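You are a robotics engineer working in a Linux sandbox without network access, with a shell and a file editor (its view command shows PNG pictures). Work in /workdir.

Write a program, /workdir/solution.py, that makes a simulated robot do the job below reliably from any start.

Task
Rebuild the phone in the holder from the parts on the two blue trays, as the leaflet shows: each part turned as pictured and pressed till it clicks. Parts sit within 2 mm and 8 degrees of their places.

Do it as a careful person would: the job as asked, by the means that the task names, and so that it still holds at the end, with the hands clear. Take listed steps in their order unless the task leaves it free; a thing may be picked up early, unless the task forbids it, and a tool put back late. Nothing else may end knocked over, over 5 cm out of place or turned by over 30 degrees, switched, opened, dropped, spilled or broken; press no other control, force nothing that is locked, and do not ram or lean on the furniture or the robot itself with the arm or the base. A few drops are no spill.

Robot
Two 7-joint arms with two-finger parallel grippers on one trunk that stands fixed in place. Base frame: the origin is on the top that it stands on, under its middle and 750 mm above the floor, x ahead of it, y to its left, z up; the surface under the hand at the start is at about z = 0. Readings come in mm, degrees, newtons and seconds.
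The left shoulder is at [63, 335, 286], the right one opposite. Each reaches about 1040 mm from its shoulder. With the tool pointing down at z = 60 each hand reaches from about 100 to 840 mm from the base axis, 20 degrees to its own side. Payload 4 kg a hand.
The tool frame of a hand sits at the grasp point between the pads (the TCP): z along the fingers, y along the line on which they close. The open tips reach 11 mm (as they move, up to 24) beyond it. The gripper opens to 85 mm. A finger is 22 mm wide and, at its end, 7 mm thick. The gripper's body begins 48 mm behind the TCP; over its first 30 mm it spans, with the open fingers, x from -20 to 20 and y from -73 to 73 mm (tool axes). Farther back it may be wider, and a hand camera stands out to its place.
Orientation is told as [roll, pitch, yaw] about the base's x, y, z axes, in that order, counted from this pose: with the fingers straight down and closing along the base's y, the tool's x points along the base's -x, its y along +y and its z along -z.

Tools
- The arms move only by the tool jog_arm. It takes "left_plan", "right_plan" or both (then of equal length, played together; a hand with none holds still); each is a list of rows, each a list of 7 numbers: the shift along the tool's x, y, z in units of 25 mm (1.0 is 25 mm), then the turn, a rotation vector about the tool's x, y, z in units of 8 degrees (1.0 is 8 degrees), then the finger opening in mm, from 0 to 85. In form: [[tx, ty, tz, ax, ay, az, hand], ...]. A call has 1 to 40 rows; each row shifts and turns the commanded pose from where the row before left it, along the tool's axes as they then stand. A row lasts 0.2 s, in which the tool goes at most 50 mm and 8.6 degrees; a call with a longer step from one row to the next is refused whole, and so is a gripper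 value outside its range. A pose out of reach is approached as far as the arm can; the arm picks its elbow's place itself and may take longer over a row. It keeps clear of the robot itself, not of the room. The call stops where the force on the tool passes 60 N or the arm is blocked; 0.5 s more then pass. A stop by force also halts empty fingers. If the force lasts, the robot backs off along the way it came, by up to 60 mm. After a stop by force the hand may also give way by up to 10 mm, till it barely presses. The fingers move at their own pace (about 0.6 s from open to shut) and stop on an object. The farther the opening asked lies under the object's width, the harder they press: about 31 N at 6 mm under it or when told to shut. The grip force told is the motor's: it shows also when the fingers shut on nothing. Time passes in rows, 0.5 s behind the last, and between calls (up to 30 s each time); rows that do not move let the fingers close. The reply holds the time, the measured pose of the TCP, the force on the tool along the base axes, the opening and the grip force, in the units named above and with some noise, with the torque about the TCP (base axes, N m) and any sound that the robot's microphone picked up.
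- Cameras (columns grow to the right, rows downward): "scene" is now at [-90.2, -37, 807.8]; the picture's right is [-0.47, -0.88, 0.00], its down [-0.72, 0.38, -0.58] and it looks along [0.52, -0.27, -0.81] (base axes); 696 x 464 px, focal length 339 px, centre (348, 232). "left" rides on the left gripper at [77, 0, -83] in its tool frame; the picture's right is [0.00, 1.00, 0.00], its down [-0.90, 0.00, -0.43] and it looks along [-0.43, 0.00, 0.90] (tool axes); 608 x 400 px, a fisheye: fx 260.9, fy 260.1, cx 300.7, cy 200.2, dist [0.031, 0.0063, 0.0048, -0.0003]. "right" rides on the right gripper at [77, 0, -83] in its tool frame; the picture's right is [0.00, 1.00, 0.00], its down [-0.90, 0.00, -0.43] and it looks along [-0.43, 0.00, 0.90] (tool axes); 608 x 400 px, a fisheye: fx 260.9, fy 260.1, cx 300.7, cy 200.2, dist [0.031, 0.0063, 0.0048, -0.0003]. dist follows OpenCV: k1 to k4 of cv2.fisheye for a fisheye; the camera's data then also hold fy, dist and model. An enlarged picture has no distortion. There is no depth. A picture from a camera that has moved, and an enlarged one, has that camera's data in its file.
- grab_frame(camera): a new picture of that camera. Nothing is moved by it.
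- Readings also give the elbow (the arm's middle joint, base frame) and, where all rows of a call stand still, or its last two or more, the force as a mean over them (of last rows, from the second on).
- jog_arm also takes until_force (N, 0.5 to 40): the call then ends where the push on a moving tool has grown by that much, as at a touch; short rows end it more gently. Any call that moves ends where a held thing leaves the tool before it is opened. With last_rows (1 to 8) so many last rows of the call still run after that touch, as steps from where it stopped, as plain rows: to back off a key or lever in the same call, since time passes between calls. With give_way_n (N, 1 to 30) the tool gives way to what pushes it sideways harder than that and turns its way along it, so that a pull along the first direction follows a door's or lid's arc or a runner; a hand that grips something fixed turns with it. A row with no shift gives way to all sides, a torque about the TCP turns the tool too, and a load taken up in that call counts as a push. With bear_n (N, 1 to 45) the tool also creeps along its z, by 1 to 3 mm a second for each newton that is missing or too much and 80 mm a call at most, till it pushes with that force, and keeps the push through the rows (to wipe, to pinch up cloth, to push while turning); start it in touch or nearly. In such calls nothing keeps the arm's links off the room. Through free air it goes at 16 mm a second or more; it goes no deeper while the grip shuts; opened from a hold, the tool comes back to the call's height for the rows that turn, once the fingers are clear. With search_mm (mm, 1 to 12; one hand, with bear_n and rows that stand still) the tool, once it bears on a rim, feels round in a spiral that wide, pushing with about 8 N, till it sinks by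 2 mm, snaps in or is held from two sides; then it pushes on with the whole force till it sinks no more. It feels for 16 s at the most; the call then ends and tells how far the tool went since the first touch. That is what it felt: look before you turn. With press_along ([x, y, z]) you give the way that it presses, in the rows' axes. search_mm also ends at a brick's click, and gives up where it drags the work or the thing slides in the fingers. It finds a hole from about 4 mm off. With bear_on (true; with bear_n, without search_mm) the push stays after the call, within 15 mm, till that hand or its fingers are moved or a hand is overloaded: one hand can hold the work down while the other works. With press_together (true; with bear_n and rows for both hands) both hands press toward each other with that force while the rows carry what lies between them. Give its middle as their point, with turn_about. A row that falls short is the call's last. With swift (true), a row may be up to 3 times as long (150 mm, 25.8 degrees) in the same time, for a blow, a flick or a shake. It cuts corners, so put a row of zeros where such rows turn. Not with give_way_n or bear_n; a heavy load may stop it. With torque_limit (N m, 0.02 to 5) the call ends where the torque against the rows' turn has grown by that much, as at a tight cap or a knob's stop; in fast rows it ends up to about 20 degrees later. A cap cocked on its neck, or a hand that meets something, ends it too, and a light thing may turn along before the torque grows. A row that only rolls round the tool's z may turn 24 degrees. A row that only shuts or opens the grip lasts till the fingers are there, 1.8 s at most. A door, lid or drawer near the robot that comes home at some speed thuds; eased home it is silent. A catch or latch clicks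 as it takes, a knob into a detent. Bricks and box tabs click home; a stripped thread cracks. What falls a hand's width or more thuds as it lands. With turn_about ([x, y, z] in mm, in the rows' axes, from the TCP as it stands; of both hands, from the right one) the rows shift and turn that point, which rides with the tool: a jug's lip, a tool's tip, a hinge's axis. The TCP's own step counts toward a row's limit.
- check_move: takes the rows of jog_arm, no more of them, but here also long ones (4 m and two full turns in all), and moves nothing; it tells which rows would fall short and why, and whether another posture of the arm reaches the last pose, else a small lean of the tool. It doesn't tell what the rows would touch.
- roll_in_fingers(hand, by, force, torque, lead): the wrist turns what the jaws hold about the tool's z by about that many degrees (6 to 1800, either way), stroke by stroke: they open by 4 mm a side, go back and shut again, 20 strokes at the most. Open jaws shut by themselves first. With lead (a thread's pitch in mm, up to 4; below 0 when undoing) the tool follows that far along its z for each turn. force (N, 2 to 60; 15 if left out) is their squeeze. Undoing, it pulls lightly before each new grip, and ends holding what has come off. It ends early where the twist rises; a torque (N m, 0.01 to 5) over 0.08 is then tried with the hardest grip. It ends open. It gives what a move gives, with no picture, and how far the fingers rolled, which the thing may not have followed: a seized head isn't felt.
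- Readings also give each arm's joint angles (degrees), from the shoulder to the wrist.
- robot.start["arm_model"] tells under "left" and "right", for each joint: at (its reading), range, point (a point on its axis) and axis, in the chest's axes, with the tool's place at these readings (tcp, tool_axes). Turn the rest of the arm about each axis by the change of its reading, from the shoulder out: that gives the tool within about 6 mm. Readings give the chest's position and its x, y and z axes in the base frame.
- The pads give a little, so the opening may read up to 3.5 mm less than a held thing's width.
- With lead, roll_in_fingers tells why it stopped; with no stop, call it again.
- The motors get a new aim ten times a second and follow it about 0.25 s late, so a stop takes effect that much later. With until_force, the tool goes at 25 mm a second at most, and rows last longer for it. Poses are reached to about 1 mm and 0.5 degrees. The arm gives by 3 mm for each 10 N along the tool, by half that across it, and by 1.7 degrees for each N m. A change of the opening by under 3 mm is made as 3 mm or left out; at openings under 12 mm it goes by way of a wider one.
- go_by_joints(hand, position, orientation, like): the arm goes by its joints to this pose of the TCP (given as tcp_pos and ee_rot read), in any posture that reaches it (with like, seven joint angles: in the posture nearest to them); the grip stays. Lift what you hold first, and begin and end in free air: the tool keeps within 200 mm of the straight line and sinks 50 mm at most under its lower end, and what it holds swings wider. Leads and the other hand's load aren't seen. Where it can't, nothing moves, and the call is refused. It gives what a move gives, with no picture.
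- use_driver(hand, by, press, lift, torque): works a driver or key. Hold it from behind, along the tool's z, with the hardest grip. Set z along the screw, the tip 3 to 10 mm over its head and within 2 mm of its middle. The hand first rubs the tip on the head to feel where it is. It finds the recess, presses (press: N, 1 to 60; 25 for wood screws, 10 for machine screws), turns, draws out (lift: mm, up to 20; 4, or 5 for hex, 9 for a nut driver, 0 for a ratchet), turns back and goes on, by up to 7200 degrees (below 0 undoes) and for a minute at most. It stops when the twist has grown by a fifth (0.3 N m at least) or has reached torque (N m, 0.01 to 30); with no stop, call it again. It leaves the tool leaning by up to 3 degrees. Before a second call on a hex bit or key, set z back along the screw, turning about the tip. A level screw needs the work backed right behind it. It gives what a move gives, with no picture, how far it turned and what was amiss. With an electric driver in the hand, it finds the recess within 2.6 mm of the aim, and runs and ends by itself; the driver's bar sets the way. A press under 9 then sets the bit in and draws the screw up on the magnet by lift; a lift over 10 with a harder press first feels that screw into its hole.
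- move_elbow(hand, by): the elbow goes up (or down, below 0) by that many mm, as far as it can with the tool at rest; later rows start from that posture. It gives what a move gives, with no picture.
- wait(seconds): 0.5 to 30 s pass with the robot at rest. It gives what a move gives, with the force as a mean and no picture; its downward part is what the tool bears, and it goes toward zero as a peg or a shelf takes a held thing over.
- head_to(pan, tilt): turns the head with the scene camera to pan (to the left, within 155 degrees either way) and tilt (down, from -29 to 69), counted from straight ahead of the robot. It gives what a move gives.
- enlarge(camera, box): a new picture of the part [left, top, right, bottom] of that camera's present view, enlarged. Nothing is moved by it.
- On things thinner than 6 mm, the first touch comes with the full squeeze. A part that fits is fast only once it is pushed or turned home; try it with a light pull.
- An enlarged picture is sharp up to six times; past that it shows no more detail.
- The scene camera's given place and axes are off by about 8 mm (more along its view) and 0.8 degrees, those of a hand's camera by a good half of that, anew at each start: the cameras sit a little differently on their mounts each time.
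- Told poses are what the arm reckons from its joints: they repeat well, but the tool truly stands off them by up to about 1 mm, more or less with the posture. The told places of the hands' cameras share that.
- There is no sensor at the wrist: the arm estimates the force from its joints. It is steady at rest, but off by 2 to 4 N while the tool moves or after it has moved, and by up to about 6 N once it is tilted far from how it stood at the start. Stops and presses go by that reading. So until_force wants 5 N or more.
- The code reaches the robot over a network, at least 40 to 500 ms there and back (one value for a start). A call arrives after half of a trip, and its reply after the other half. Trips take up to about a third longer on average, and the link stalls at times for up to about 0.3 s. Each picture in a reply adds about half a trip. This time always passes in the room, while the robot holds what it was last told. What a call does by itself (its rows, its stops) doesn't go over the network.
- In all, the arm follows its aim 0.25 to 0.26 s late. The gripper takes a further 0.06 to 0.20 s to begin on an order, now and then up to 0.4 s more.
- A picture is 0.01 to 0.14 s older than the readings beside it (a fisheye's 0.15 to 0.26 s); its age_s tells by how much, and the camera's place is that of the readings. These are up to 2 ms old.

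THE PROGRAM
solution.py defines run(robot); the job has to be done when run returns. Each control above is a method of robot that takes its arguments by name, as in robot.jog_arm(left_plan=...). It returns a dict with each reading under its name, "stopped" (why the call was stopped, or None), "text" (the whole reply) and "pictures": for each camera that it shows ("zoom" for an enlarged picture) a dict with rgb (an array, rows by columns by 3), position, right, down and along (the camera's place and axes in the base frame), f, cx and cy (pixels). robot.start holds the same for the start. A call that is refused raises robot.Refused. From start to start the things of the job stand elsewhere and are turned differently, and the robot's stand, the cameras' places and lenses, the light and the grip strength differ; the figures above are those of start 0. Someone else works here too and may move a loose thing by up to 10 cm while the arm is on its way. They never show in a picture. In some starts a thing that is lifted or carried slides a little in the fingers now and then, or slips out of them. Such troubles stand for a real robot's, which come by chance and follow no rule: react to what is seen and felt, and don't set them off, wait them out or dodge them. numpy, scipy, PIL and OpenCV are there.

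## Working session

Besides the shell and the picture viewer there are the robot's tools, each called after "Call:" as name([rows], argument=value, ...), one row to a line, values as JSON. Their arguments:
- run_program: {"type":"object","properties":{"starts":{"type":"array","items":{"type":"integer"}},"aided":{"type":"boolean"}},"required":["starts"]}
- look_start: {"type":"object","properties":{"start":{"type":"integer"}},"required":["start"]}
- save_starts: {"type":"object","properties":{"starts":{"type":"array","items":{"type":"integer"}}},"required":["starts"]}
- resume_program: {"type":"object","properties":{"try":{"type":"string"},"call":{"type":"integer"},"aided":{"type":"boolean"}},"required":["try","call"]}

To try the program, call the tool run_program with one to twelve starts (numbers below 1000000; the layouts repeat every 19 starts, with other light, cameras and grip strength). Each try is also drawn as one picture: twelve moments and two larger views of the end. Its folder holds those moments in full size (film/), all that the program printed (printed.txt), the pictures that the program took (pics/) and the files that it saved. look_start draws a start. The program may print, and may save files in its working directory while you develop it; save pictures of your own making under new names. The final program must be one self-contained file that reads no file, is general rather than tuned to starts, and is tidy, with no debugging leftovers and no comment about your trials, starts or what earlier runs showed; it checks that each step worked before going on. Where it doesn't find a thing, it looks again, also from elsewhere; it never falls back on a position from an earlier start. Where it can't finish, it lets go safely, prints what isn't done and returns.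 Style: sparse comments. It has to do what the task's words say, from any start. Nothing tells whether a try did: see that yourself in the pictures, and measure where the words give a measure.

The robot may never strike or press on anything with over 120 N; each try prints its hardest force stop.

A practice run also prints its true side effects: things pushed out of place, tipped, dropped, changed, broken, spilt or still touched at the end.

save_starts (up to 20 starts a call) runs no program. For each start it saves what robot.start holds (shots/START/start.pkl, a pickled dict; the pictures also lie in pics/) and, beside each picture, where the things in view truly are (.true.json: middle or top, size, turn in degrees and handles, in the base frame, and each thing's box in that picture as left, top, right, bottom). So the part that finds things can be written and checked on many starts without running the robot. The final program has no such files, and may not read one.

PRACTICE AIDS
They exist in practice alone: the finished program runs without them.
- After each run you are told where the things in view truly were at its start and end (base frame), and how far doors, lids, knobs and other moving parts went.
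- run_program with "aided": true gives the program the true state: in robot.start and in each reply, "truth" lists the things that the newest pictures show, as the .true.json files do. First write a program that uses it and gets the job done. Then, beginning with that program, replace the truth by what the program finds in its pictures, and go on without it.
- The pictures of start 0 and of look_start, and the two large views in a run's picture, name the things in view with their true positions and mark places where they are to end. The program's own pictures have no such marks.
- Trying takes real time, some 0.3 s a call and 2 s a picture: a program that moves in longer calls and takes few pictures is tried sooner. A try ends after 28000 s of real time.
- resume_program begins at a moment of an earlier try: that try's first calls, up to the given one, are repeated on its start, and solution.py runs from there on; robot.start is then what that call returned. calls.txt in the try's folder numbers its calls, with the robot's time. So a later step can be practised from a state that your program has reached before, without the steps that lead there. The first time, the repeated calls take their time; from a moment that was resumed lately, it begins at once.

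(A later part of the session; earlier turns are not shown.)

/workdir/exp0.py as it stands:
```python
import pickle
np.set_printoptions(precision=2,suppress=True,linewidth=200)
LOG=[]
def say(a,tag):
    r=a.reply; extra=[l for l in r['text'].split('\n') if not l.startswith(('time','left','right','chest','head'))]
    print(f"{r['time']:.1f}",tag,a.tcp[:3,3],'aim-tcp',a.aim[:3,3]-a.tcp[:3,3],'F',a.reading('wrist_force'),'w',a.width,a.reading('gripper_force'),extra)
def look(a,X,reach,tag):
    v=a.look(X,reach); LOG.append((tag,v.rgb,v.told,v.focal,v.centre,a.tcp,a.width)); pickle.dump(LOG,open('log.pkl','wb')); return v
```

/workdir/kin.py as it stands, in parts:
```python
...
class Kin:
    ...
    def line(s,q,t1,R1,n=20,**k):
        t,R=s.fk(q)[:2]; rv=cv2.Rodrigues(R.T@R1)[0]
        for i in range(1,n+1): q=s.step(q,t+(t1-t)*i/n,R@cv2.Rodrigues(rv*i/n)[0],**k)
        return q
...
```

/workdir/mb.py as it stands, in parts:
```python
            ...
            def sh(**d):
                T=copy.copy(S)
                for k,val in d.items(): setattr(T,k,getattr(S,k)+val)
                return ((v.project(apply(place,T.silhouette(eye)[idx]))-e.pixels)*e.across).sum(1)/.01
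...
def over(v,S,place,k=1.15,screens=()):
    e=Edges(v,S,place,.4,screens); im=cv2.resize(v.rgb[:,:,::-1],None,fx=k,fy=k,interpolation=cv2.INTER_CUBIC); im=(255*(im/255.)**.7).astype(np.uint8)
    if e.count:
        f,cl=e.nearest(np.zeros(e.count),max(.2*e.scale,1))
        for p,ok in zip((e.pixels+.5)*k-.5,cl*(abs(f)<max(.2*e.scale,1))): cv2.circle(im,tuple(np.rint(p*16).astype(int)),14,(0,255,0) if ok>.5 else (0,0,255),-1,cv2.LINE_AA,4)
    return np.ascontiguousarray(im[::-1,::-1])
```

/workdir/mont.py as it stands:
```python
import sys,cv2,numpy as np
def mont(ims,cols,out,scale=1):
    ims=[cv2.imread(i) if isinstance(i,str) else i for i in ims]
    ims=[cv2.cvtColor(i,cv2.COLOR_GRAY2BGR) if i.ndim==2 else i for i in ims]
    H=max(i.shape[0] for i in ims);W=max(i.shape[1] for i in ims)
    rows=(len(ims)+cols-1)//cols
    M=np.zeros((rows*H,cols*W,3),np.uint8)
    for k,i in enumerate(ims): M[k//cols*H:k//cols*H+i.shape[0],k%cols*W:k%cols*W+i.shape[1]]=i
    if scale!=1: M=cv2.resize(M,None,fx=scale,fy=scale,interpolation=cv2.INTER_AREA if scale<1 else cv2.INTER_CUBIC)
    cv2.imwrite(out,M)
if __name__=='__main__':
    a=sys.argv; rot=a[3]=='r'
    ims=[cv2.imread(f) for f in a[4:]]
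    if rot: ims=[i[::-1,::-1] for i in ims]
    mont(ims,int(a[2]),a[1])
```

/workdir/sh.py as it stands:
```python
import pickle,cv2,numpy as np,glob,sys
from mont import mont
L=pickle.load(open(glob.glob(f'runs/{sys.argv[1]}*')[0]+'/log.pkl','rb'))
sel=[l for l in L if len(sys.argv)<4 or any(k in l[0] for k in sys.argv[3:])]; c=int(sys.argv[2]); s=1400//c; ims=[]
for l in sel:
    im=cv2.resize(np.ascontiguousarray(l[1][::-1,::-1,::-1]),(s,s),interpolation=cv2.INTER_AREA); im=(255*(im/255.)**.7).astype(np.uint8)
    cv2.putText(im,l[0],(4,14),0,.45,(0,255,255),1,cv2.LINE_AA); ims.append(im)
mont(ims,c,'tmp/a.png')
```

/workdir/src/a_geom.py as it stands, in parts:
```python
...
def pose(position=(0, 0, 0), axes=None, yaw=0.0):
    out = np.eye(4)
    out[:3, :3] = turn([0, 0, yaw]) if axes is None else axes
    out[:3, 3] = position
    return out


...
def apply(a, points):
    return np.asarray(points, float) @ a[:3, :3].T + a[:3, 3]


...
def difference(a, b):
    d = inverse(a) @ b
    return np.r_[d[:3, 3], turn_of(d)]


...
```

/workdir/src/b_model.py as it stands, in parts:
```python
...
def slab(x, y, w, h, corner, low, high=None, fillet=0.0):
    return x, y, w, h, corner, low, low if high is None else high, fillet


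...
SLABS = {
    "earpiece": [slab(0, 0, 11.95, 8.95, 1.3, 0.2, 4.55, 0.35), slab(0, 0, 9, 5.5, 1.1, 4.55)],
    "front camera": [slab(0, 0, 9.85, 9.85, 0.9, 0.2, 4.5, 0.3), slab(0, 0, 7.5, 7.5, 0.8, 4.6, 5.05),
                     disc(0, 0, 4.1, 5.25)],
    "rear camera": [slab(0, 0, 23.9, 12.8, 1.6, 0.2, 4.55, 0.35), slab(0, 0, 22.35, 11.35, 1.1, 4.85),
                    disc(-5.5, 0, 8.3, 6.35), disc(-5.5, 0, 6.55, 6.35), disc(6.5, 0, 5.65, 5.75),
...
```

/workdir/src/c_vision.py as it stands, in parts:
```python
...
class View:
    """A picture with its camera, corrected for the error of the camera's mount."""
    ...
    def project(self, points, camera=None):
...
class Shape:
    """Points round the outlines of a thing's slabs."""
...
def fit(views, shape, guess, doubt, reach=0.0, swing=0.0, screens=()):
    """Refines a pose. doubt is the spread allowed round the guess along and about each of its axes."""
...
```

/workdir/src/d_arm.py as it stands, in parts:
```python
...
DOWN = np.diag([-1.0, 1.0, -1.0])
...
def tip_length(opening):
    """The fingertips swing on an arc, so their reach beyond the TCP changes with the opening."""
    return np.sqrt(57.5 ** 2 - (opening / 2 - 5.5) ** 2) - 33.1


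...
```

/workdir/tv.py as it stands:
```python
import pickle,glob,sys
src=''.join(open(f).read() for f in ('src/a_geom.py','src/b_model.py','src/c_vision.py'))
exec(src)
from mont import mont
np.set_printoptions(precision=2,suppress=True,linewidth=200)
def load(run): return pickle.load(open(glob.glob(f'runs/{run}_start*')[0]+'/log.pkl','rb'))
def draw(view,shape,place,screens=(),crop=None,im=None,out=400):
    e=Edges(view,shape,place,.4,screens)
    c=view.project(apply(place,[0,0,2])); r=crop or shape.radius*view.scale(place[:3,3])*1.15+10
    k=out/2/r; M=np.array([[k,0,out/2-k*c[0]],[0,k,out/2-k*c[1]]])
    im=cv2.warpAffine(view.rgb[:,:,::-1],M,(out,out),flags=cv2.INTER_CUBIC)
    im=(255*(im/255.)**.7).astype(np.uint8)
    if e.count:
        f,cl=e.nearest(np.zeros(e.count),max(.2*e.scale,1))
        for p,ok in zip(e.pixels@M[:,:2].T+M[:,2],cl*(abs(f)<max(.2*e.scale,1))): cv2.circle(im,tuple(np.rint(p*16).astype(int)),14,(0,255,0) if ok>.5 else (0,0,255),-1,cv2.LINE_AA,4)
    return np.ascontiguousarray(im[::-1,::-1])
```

```bash
cd /workdir; cut -c1-230 runs/016*/printed.txt; python sh.py 016 3
```

```text
21.4 shut [351.9 158.5  38.9] aim-tcp [-0.22  0.37 -0.12] F [-1.5 -0.1  0.5] w 9.4 25.2 []
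seen [ 0.69  0.21 -0.   -0.    0.    1.38] 0.5651315585938138
24.0 over [351.2 -55.6  49.6] aim-tcp [ 0.01  0.33 -0.3 ] F [-0.3  0.4 -0.7] w 9.4 25.7 []
in hand [-0.29  0.15 -0.   -0.    0.    0.08] 0.6894422576589918
phone [-0.51 -0.36 -0.   -0.   -0.   -0.12] 0.5273695316682491 736
25.5 near [350.9 -55.2  46.6] aim-tcp [-0.19  0.08 -0.34] F [0.4 0.6 0.3] w 9.4 25.1 []
27.5 touch [350.6 -55.8  43.2] aim-tcp [ 0.11  0.68 -0.09] F [-0.9  0.2  1.7] w 9.4 25.2 ["stopped in row 7 (right hand): the force on the tool changed by as much as was asked; the commanded pose now lies on the row's line, as far
part at [ 0.64 -0.14 -0.1   0.2  -0.1   0.07]
29.1 open [350.3 -55.8  43.1] aim-tcp [0.41 0.68 0.01] F [-2.4 -1.   0.6] w 13.3 0.1 []
35.1 on top [350.8 -55.   46.7] aim-tcp [ 0.16 -0.11 -0.09] F [-1.   0.9  1.3] w 0.0 24.0 ["stopped in row 8 (right hand): the force on the tool changed by as much as was asked; the commanded pose now lies on the row's line, as fa
top 22.563647914983264
36.4 push [351.  -54.9  46.7] aim-tcp [-0.04 -0.21 -1.19] F [-1.7  0.4  2.9] w 0.0 24.4 []
37.6 push [351.1 -55.   46.6] aim-tcp [-0.14 -0.11 -2.19] F [-1.8  1.1  4.7] w 0.0 23.6 []
38.9 push [351.3 -54.9  46.5] aim-tcp [-0.34 -0.21 -3.19] F [-2.5 -0.5  7.3] w 0.0 23.7 []
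40.2 push [351.2 -54.9  46.4] aim-tcp [-0.24 -0.21 -4.19] F [-2.7  0.5  9.2] w 0.0 24.4 []
41.5 push [351.2 -54.9  45.5] aim-tcp [-0.24 -0.21 -4.39] F [-2.5  1.4  8.7] w 0.0 24.2 ['heard: snap']
42.7 push [351.4 -54.6  45.5] aim-tcp [-0.44 -0.51 -5.49] F [-2.2  0.  11.3] w 0.0 23.5 []
44.0 push [351.5 -54.5  45.5] aim-tcp [-0.54 -0.61 -6.59] F [-2.3  0.2 14.3] w 0.0 23.2 []
45.3 push [351.7 -54.3  45.5] aim-tcp [-0.74 -0.81 -7.69] F [-3.2  0.3 16.9] w 0.0 24.3 []
46.5 push [352.3 -53.7  45.5] aim-tcp [-1.34 -1.41 -8.79] F [-2.9 -0.6 19.5] w 0.0 24.7 []
47.8 push [352.5 -53.5  45.4] aim-tcp [-1.54 -1.61 -9.79] F [-2.7 -0.4 25.7] w 0.0 23.9 []
49.1 push [352.7 -53.4  45.4] aim-tcp [ -1.74  -1.71 -10.89] F [-2.6 -0.5 22.8] w 0.0 24.0 []
50.2 up [350.2 -55.4  59.2] aim-tcp [0.65 0.37 0.21] F [-1.6  0.4 -0.7] w 30.0 0.1 []
lies [-0.04  0.07  0.    0.   -0.   -1.17] 0.844231771323383
```

View /workdir/tmp/a.png

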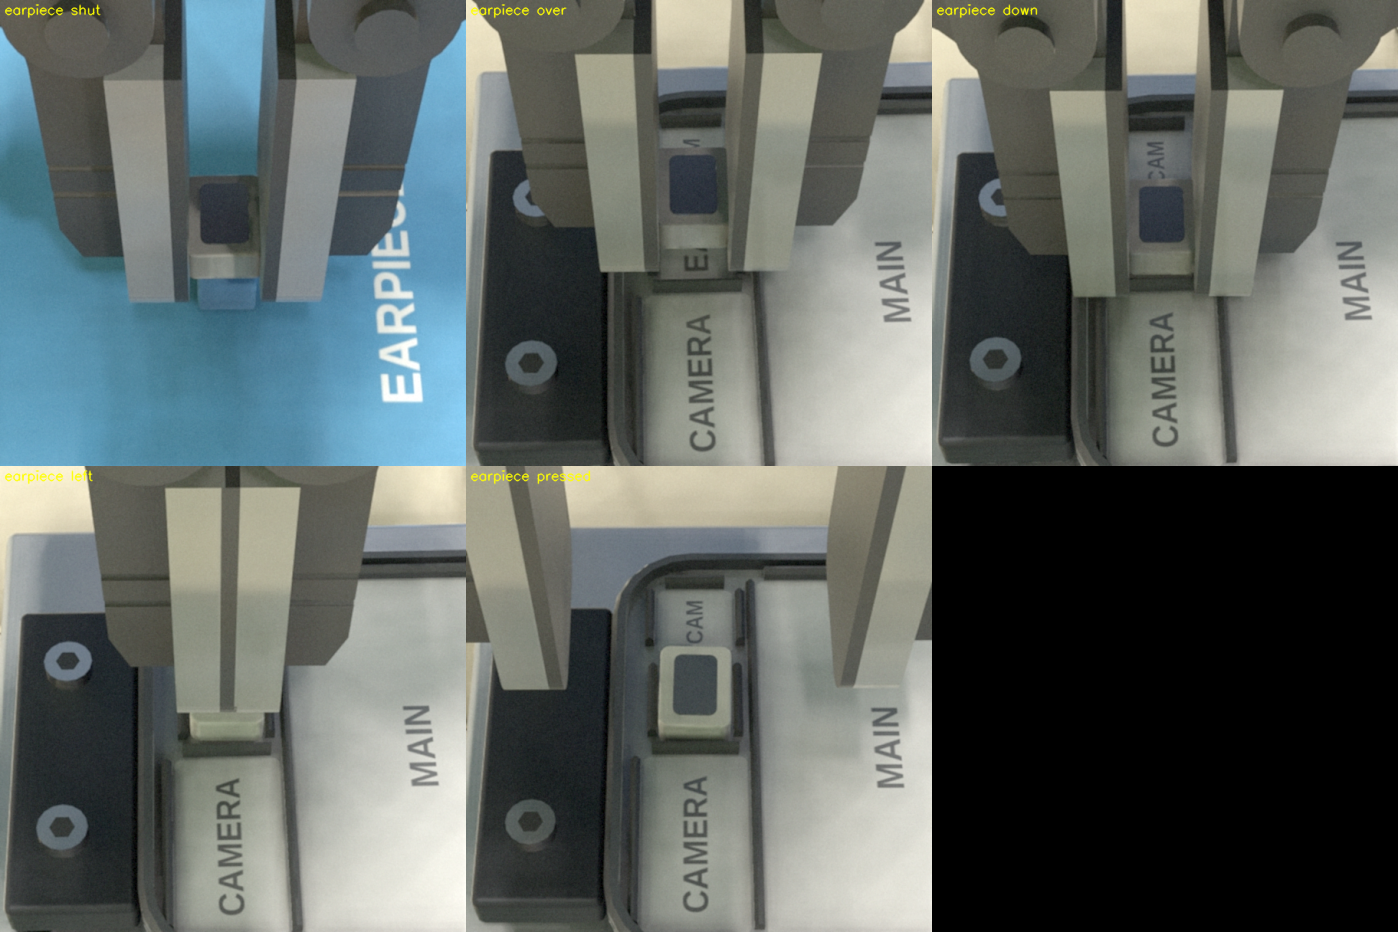

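```bash
cd /workdir
cat > tl.py <<'E'
exec(open('mb.py').read()); exec(open('src/d_arm.py').read())
def views(run,mounts):
    out=[]
    for tag,rgb,told,focal,centre,tcp,width in pickle.load(open(glob.glob(f'runs/{run}*')[0]+'/log.pkl','rb')):
        v=View(dict(rgb=rgb,position=told[:3,3],right=told[:3,0],down=told[:3,1],along=told[:3,2],f=focal[0],cx=centre[0]+.5,cy=centre[1]+.5),mounts(tag)); v.tag,v.tcp,v.width=tag,tcp,width; out.append(v)
    return out
E
cat > tmp/jump.py <<'E'
exec(open('tl.py').read())
m=np.array([[1.92,-2.65,-4.65,.12,-.12,.29],[-2.82,-5.22,0.01,-.09,.28,-.04]])
exec(open('exp0.py').read())
P={'earpiece':((351.8,158.9,-84),90,9,4.55),'front camera':((358.2,99.3,-84),90,10,4.5),'rear camera':((345.4,220.5,-84),90,13,4.55),
   'shield can':((289.9,214.9,-84),90,15,2.4),'charging board':((296.1,153.1,-84),0,30.5,2),'loudspeaker':((302.5,93.5,-84),90,17,5),
   'sim reader':((234.2,208.5,-84),0,12,3.4),'vibration motor':((240.5,147,-84),0,11,4),'port bracket':((247.1,87,-84),0,30,5),
   'main board':((287.6,-195,-93),0,52,2.05),'slim battery':((290.3,-271.9,-93),0,40,5.1),'flex strip':((200,-266.9,-93),0,12,3.4),
   'board cover':((203.5,-190.3,-93),0,51,5),'teal back cover':((241.9,-350.5,-93),0,60,6)}
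V=views('014',lambda t:m[int(any(k in t for k in('main','slim','flex','cover')))]); V={v.tag:v for v in V}
def fingers(w):
    return Shape([s for k in(-1,1) for s in(slab(0,k*(w/2+3.6),22,7.2,0,0,37.5),slab(0,k*(w/2+12),13,14,0,6,60),slab(0,k*(w/2+9),30,24,0,32,70))])
ims=[]
for n,((x,y,yaw),ax,w,top) in P.items():
    S=Shape(SLABS[n],.4); part=pose((x,y,13.2),yaw=yaw); out=[]
    for t in (' hover',' shut'):
        if n+t not in V: continue
        v=V[n+t]; F=fingers(v.width); fp=v.tcp@pose((0,0,tip_length(v.width)),DOWN); sc=[(F,fp,0.05)]
        s=fit([v],S,part,[3,3,.01,.01,.01,3],2,2,sc); part=s.place
        f=fit([v],S,part,[3,3,3,3,3,3],screens=sc)
        print(n+t,difference(pose((x,y,13.2),yaw=yaw),s.place)[[0,1,5]],round(s.share,2),s.count,'free',difference(pose((x,y,13.2),yaw=yaw),f.place),round(f.share,2))
        if t==' shut':
            im=over(v,S,f.place,.57,sc)[::-1,::-1].copy()
            for x0,y0,a,b,_,lo,hi,_ in F.slabs:
                c=np.array([[x0+i*a/2,y0+j*b/2,z] for i in(-1,1) for j in(-1,1) for z in(lo,hi)]); p=np.rint(v.project(apply(fp,c))*.57).astype(int)
                for i in range(8):
                    for k in(1,2,4):
                        if not i&k: cv2.line(im,tuple(p[i]),tuple(p[i|k]),(0,255,255),1)
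            ims.append(im[::-1,::-1])
mont(ims,4,'tmp/a.png')
E
python tmp/jump.py
```

```text
earpiece hover [-0.13 -0.19  0.11] 0.96 164 free [-0.56 -0.18  0.63 -0.1   0.3   0.1 ] 0.97
earpiece shut [ 0.28  0.48 -0.13] 0.8 135 free [-0.55  0.5   1.   -0.06  1.16 -0.03] 0.83
front camera hover [0.09 0.09 0.11] 0.88 200 free [-0.14  0.26  0.47  2.12 -0.66  0.53] 0.91
front camera shut [0.59 0.63 1.13] 0.86 174 free [ 0.57  0.57  0.   -0.7   0.34  0.8 ] 0.87
rear camera hover [-0.07 -0.26  0.53] 0.75 534 free [-1.48 -0.13  2.04  0.21  0.86  0.25] 0.79
rear camera shut [0.21 0.75 0.59] 0.8 459 free [-0.2   0.57  0.58 -1.94  0.    0.53] 0.85
shield can hover [ 0.4  -0.19  0.26] 0.82 368 free [-0.92 -0.18  1.96 -0.2   1.23  0.11] 0.94
shield can shut [1.22 0.17 0.56] 0.63 303 free [ 0.46  0.07  1.   -2.67 -0.98  0.07] 0.78
charging board hover [-0.35  0.09  0.41] 0.84 399 free [-0.34  0.47  0.56  0.3   0.53  0.11] 0.87
charging board shut [-1.66 -1.84  2.58] 0.66 352 free [-1.66 -2.49 -0.03 -6.07  2.69  1.3 ] 0.84
loudspeaker hover [0.45 0.15 0.1 ] 0.77 342 free [ 0.41  0.13  0.14 -0.32 -1.73  0.01] 0.88
loudspeaker shut [ 0.74  0.98 -0.37] 0.65 302 free [ 1.46  1.37 -0.96  3.54  0.05  1.1 ] 0.8
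sim reader hover [-0.21 -0.34  0.23] 0.74 504 free [-0.27 -1.26 -1.19 -1.89  0.02  0.2 ] 0.69
sim reader shut [-1.53 -1.71  0.94] 0.65 328 free [-1.58 -1.88  0.43 -2.94  0.95  0.75] 0.77
vibration motor hover [-0.3   0.36  0.  ] 0.95 156 free [-0.3   0.67  0.51 -0.63  0.03 -0.  ] 0.97
vibration motor shut [-1.53 -0.43  0.  ] 0.69 130 free [-1.34  0.25  0.88 -1.06 -4.76  0.03] 0.89
port bracket hover [-0.33 -0.32  1.72] 0.58 276 free [-0.22  0.4   1.08  0.01  0.71  1.21] 0.58
port bracket shut [ 0.33 -1.3   3.35] 0.51 196 free [ 0.26 -0.74  0.76  0.27  0.05  3.38] 0.51
main board hover [ 0.65  0.93 -0.08] 0.72 1140 free [ 0.68  1.38  0.58 -0.12 -0.23  0.16] 0.8
main board shut [ 0.34 -0.1   2.3 ] 0.48 1081 free [ 0.3  -1.   -0.88 -1.8   2.55  0.79] 0.7
slim battery hover [1.06 0.54 0.47] 0.57 810 free [ 0.94  1.05  0.72 -0.17 -0.58  0.45] 0.74
slim battery shut [ 0.27 -0.05  1.31] 0.54 789 free [ 0.17  0.14  0.42 -0.52  0.97  1.2 ] 0.7
flex strip hover [1.81 1.03 0.12] 0.84 502 free [ 1.79  1.59  0.87  0.93 -0.24  0.15] 0.92
flex strip shut [ 1.12  0.25 -0.46] 0.52 306 free [ 0.14  1.22  1.63  0.32 11.06 -1.3 ] 0.6
board cover hover [1.52 1.58 0.06] 0.87 888 free [ 1.52  1.7   0.16  0.26 -0.2   0.16] 0.89
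board cover shut [0.93 0.72 2.85] 0.49 831 free [ 0.61  1.88  1.51 -0.02  4.13 -0.22] 0.82
teal back cover hover [1.51 1.05 0.23] 0.52 1092 free [ 1.88  1.19  1.54 -0.07  0.13  0.16] 0.73
teal back cover shut [1.03 1.24 0.14] 0.58 1034 free [ 0.91  1.27  0.52 -0.16  0.91 -0.12] 0.7
```

View /workdir/tmp/a.png

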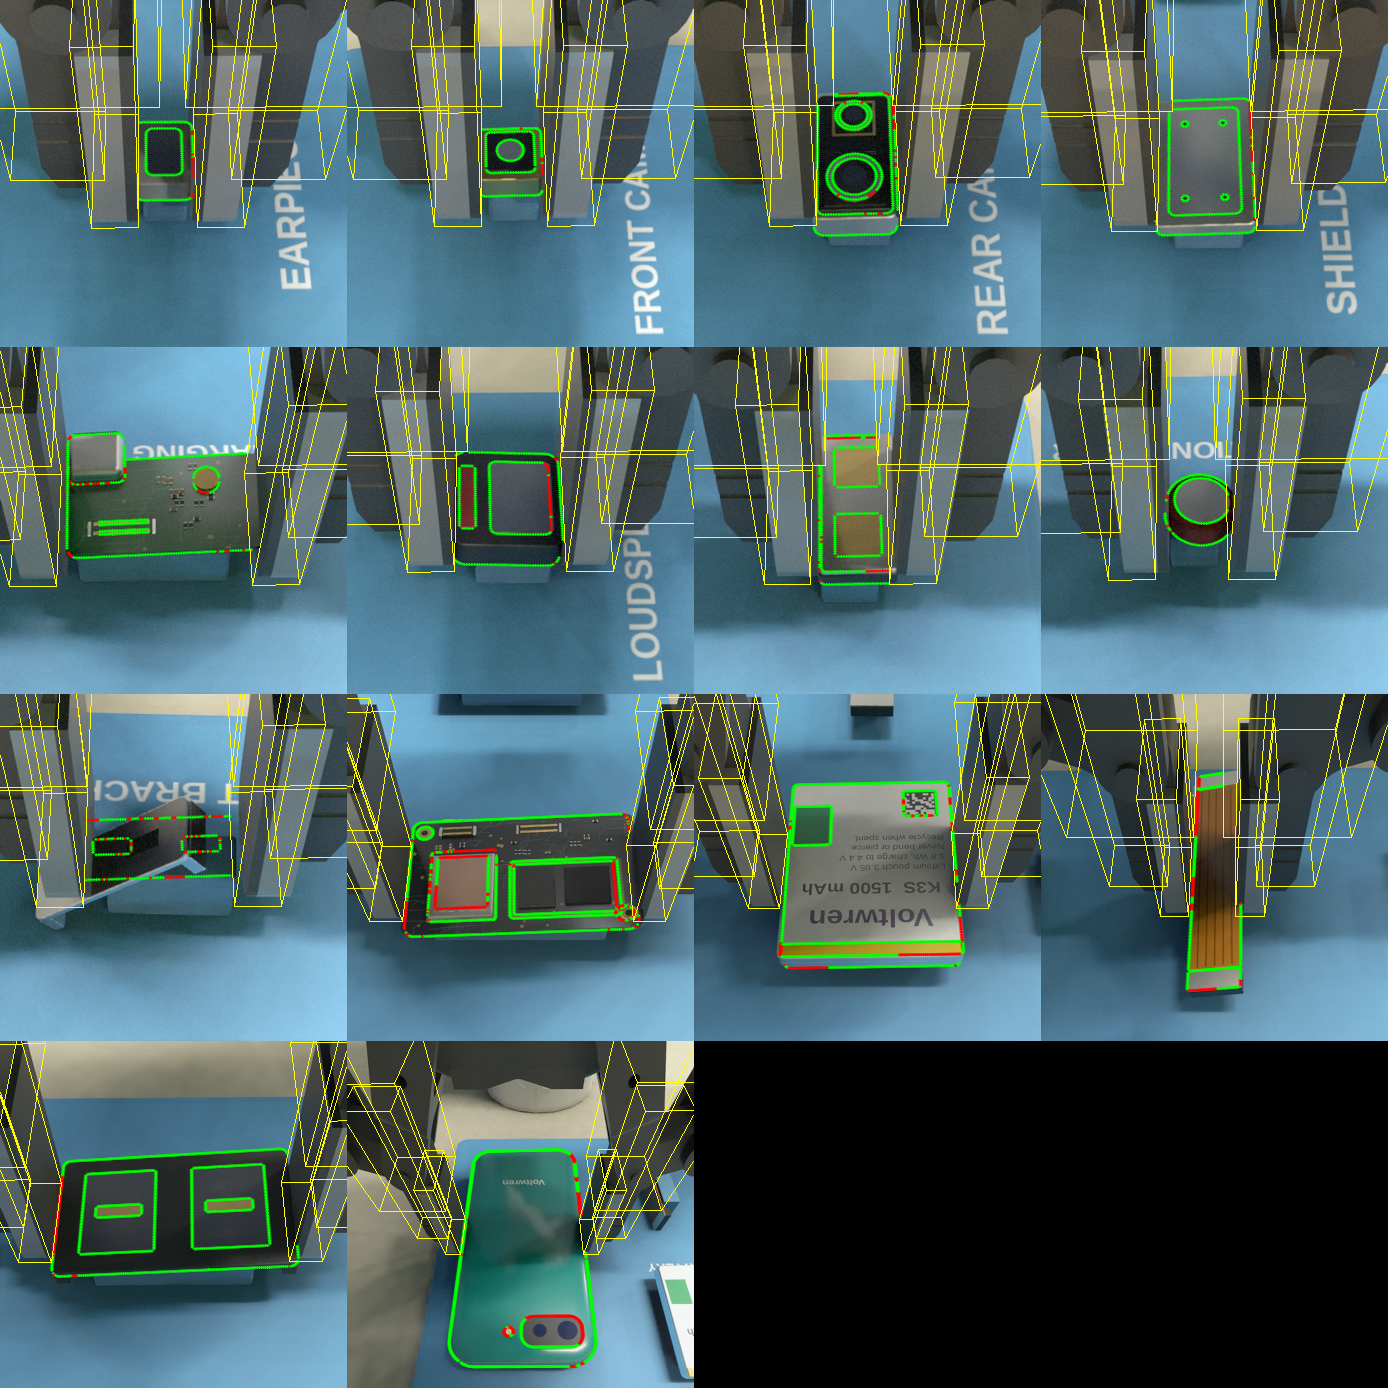

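```bash
cd /workdir; ls; cat src/a_geom.py src/b_model.py
```

```text
ba.py
base.py
exp.py
exp0.py
fr.py
kin.py
mb.py
mont.py
pics
runs
sh.py
shots
solution.py
src
start0
tl.py
tmp
tv.py
vis.py
"""Rebuilds the phone in the holder from the parts on the two blue trays, in the leaflet's order."""
from dataclasses import dataclass

import cv2
import numpy as np
from scipy.optimize import least_squares
from scipy.spatial.transform import Rotation


# Poses are 4 x 4 matrices, in millimetres and degrees.

def turn(vector):
    return cv2.Rodrigues(np.radians(np.asarray(vector, float)))[0]


def turn_of(matrix):
    return Rotation.from_matrix(matrix[:3, :3]).as_rotvec(degrees=True)


def pose(position=(0, 0, 0), axes=None, yaw=0.0):
    out = np.eye(4)
    out[:3, :3] = turn([0, 0, yaw]) if axes is None else axes
    out[:3, 3] = position
    return out


def inverse(a):
    return pose(-a[:3, :3].T @ a[:3, 3], a[:3, :3].T)


def apply(a, points):
    return np.asarray(points, float) @ a[:3, :3].T + a[:3, 3]


def nudged(a, step):
    """The pose shifted along and turned about its own axes."""
    return a @ pose(step[:3], turn(step[3:]))


def difference(a, b):
    d = inverse(a) @ b
    return np.r_[d[:3, 3], turn_of(d)]


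def raised(a, height):
    return pose((0, 0, height)) @ a


def yaw_of(a):
    return float(np.degrees(np.arctan2(a[1, 0], a[0, 0])))


def levelled(a, z=None):
    return pose((a[0, 3], a[1, 3], a[2, 3] if z is None else z), yaw=yaw_of(a))


def tilt_of(a):
    return float(np.degrees(np.arccos(np.clip(abs(a[2, 2]), 0, 1))))


def wrapped(angle, period=360):
    return (angle + period / 2) % period - period / 2


def square_up(axes):
    u, _, v = np.linalg.svd(np.asarray(axes, float))
    return u @ v


# The things, each as slabs of one colour: x to the phone's right, y to its top, z up from the foot.

def slab(x, y, w, h, corner, low, high=None, fillet=0.0):
    return x, y, w, h, corner, low, low if high is None else high, fillet


def disc(x, y, diameter, low, high=None, fillet=0.0):
    return slab(x, y, diameter, diameter, diameter / 2, low, high, fillet)


def rib(x0, y0, x1, y1):
    return slab((x0 + x1) / 2, (y0 + y1) / 2, x1 - x0 or 1.2, y1 - y0 or 1.2, 0, FLOOR, RIM, 0.9)


FLOOR, RIM = 17.6, 19.6
FAINT = 0.08
EDGE_NOISE = 0.25
HOLDER = [
    slab(0, 0, 81.5, 166, 0.8, 11.8), slab(0, 0, 59, 127, 10.5, RIM),
    *[slab(0, y, 43.5, 15, 1, 12, 18, 0.55) for y in (-72.2, 72.2)],
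    *[disc(x, y, 6.15, 20.25) for x in (-12, 12) for y in (-73, 73)]]
RIBS = [
    rib(-24.5, 60.5, -2.5, 60.5), rib(1.5, 58.4, 11.5, 58.4), rib(15.5, 58.9, 23.5, 58.9),
    rib(1.5, 47.6, 11.5, 47.6), rib(15.5, 47.1, 23.5, 47.1),
    rib(-26.45, 47.5, -26.45, 58.5), rib(-0.5, 47.5, -0.5, 58.5), rib(13.5, 49, 13.5, 57), rib(25.45, 49, 25.45, 57),
    rib(-25, 45.45, 25, 45.45), rib(-26.95, 13.5, -26.95, 43.5), rib(26.95, 13.5, 26.95, 43.5),
    rib(-26.5, 11.45, 25.5, 11.45), rib(-14.45, -38.5, -14.45, 9.5), rib(-26.5, -16.55, -16.5, -16.55),
    rib(-26, -24.6, -17, -24.6), rib(-26, -37.5, -17, -37.5), rib(27.4, -38.5, 27.4, 9.5),
    rib(-24.5, -40.55, 25.5, -40.55), rib(-26.45, -57.5, -26.45, -42.5), rib(6, -57.5, 6, -42.5),
    rib(26.45, -57.5, 26.45, -42.5), rib(-24.5, -59.5, 4, -59.5), rib(8, -59.5, 24.5, -59.5)]
SLABS = {
    "earpiece": [slab(0, 0, 11.95, 8.95, 1.3, 0.2, 4.55, 0.35), slab(0, 0, 9, 5.5, 1.1, 4.55)],
    "front camera": [slab(0, 0, 9.85, 9.85, 0.9, 0.2, 4.5, 0.3), slab(0, 0, 7.5, 7.5, 0.8, 4.6, 5.05),
                     disc(0, 0, 4.1, 5.25)],
    "rear camera": [slab(0, 0, 23.9, 12.8, 1.6, 0.2, 4.55, 0.35), slab(0, 0, 22.35, 11.35, 1.1, 4.85),
                    disc(-5.5, 0, 8.3, 6.35), disc(-5.5, 0, 6.55, 6.35), disc(6.5, 0, 5.65, 5.75),
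                    disc(6.5, 0, 4.4, 5.75)],
    "main board": [slab(0, 0, 52, 32, 2.1, 1, 2.05, 0.1), slab(-10, 5, 24.8, 15.8, 1, 2.1),
                   slab(-10, 5, 22.85, 13.8, 0.4, 2.1), slab(13, 4, 14.9, 18, 0.5, 2.1, 4.1, 0.3),
                   slab(13, 4, 11.7, 14.1, 0, 4.2), disc(-23, 12.5, 3.9, 2.1), disc(23, -12.5, 3.9, 2.1)],
    "shield can": [slab(0, 0, 23.9, 14.9, 1.05, 0.1, 2.35, 0.3), slab(0, 0, 20, 11, 1.1, 2.45),
                   *[disc(x, y, 1, 2.45) for x in (-7, 7) for y in (-3, 3)]],
    "charging board": [slab(0, 0, 30.4, 16.95, 1.55, 1, 2, 0.15), slab(10.4, -7.95, 9, 8, 1.2, 2.4, 5.1, 1.3),
                       disc(-7, -3.5, 4.05, 2, 3.1), slab(6.25, 4.85, 8.5, 0.6, 0, 2.05),
                       slab(6.25, 3.15, 8.5, 0.6, 0, 2.05)],
    "loudspeaker": [slab(0, 0, 18.4, 17, 2.1, 0.1, 5, 0.55), slab(0, -2, 13.9, 9.4, 1.1, 5.2),
                    slab(0, 6.2, 12, 2.5, 0, 5.15)],
    "vibration motor": [disc(0, 0, 10.95, 0.1, 3.95, 0.85), disc(0, 0, 8.5, 4.15)],
    "sim reader": [slab(0, 0, 11.9, 25.9, 0.8, 0.1, 2.5, 0.2), slab(0, 0, 11.25, 25.3, 0.7, 3.35),
                   *[slab(0, y, 7.1, 7.6, 0, 3.5) for y in (-6.3, 6.3)]],
    "slim battery": [slab(0, 0, 38.9, 49.5, 1.3, 0, 5.1, 0.5), slab(0, 23.15, 39, 3.1, 0, 5.1),
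                     slab(14.1, -11.2, 9, 12, 0, 5.1), slab(-12, -17.6, 8, 8, 0, 5.1)],
    "flex strip": [slab(0, 0, 12.1, 57.5, 0, 3.4), *[slab(0, y, 12.1, 5, 0, 3.45) for y in (-31.25, 31.25)]],
    "port bracket": [slab(0, 0, 29.9, 10.85, 1.6, 4, 5, 0.2), *[slab(x, 0, 6, 3, 0, 5.05) for x in (-7, 7)]],
    "board cover": [slab(0, 0, 51.1, 31.05, 1.7, 4, 5, 0.3), *[slab(x, 0, 16, 22, 0, 5.15) for x in (-12, 12)],
                    *[slab(x, 0, 10.1, 3.1, 0, 5.15) for x in (-12, 12)]],
    "teal back cover": [slab(0, 0, 60.1, 127.8, 10.5, 0, 5.9, 2.65), slab(-12, 51, 24.6, 12.9, 5, 6.35),
                        disc(5.4, 51.1, 3.85, 6.3)],
}
```

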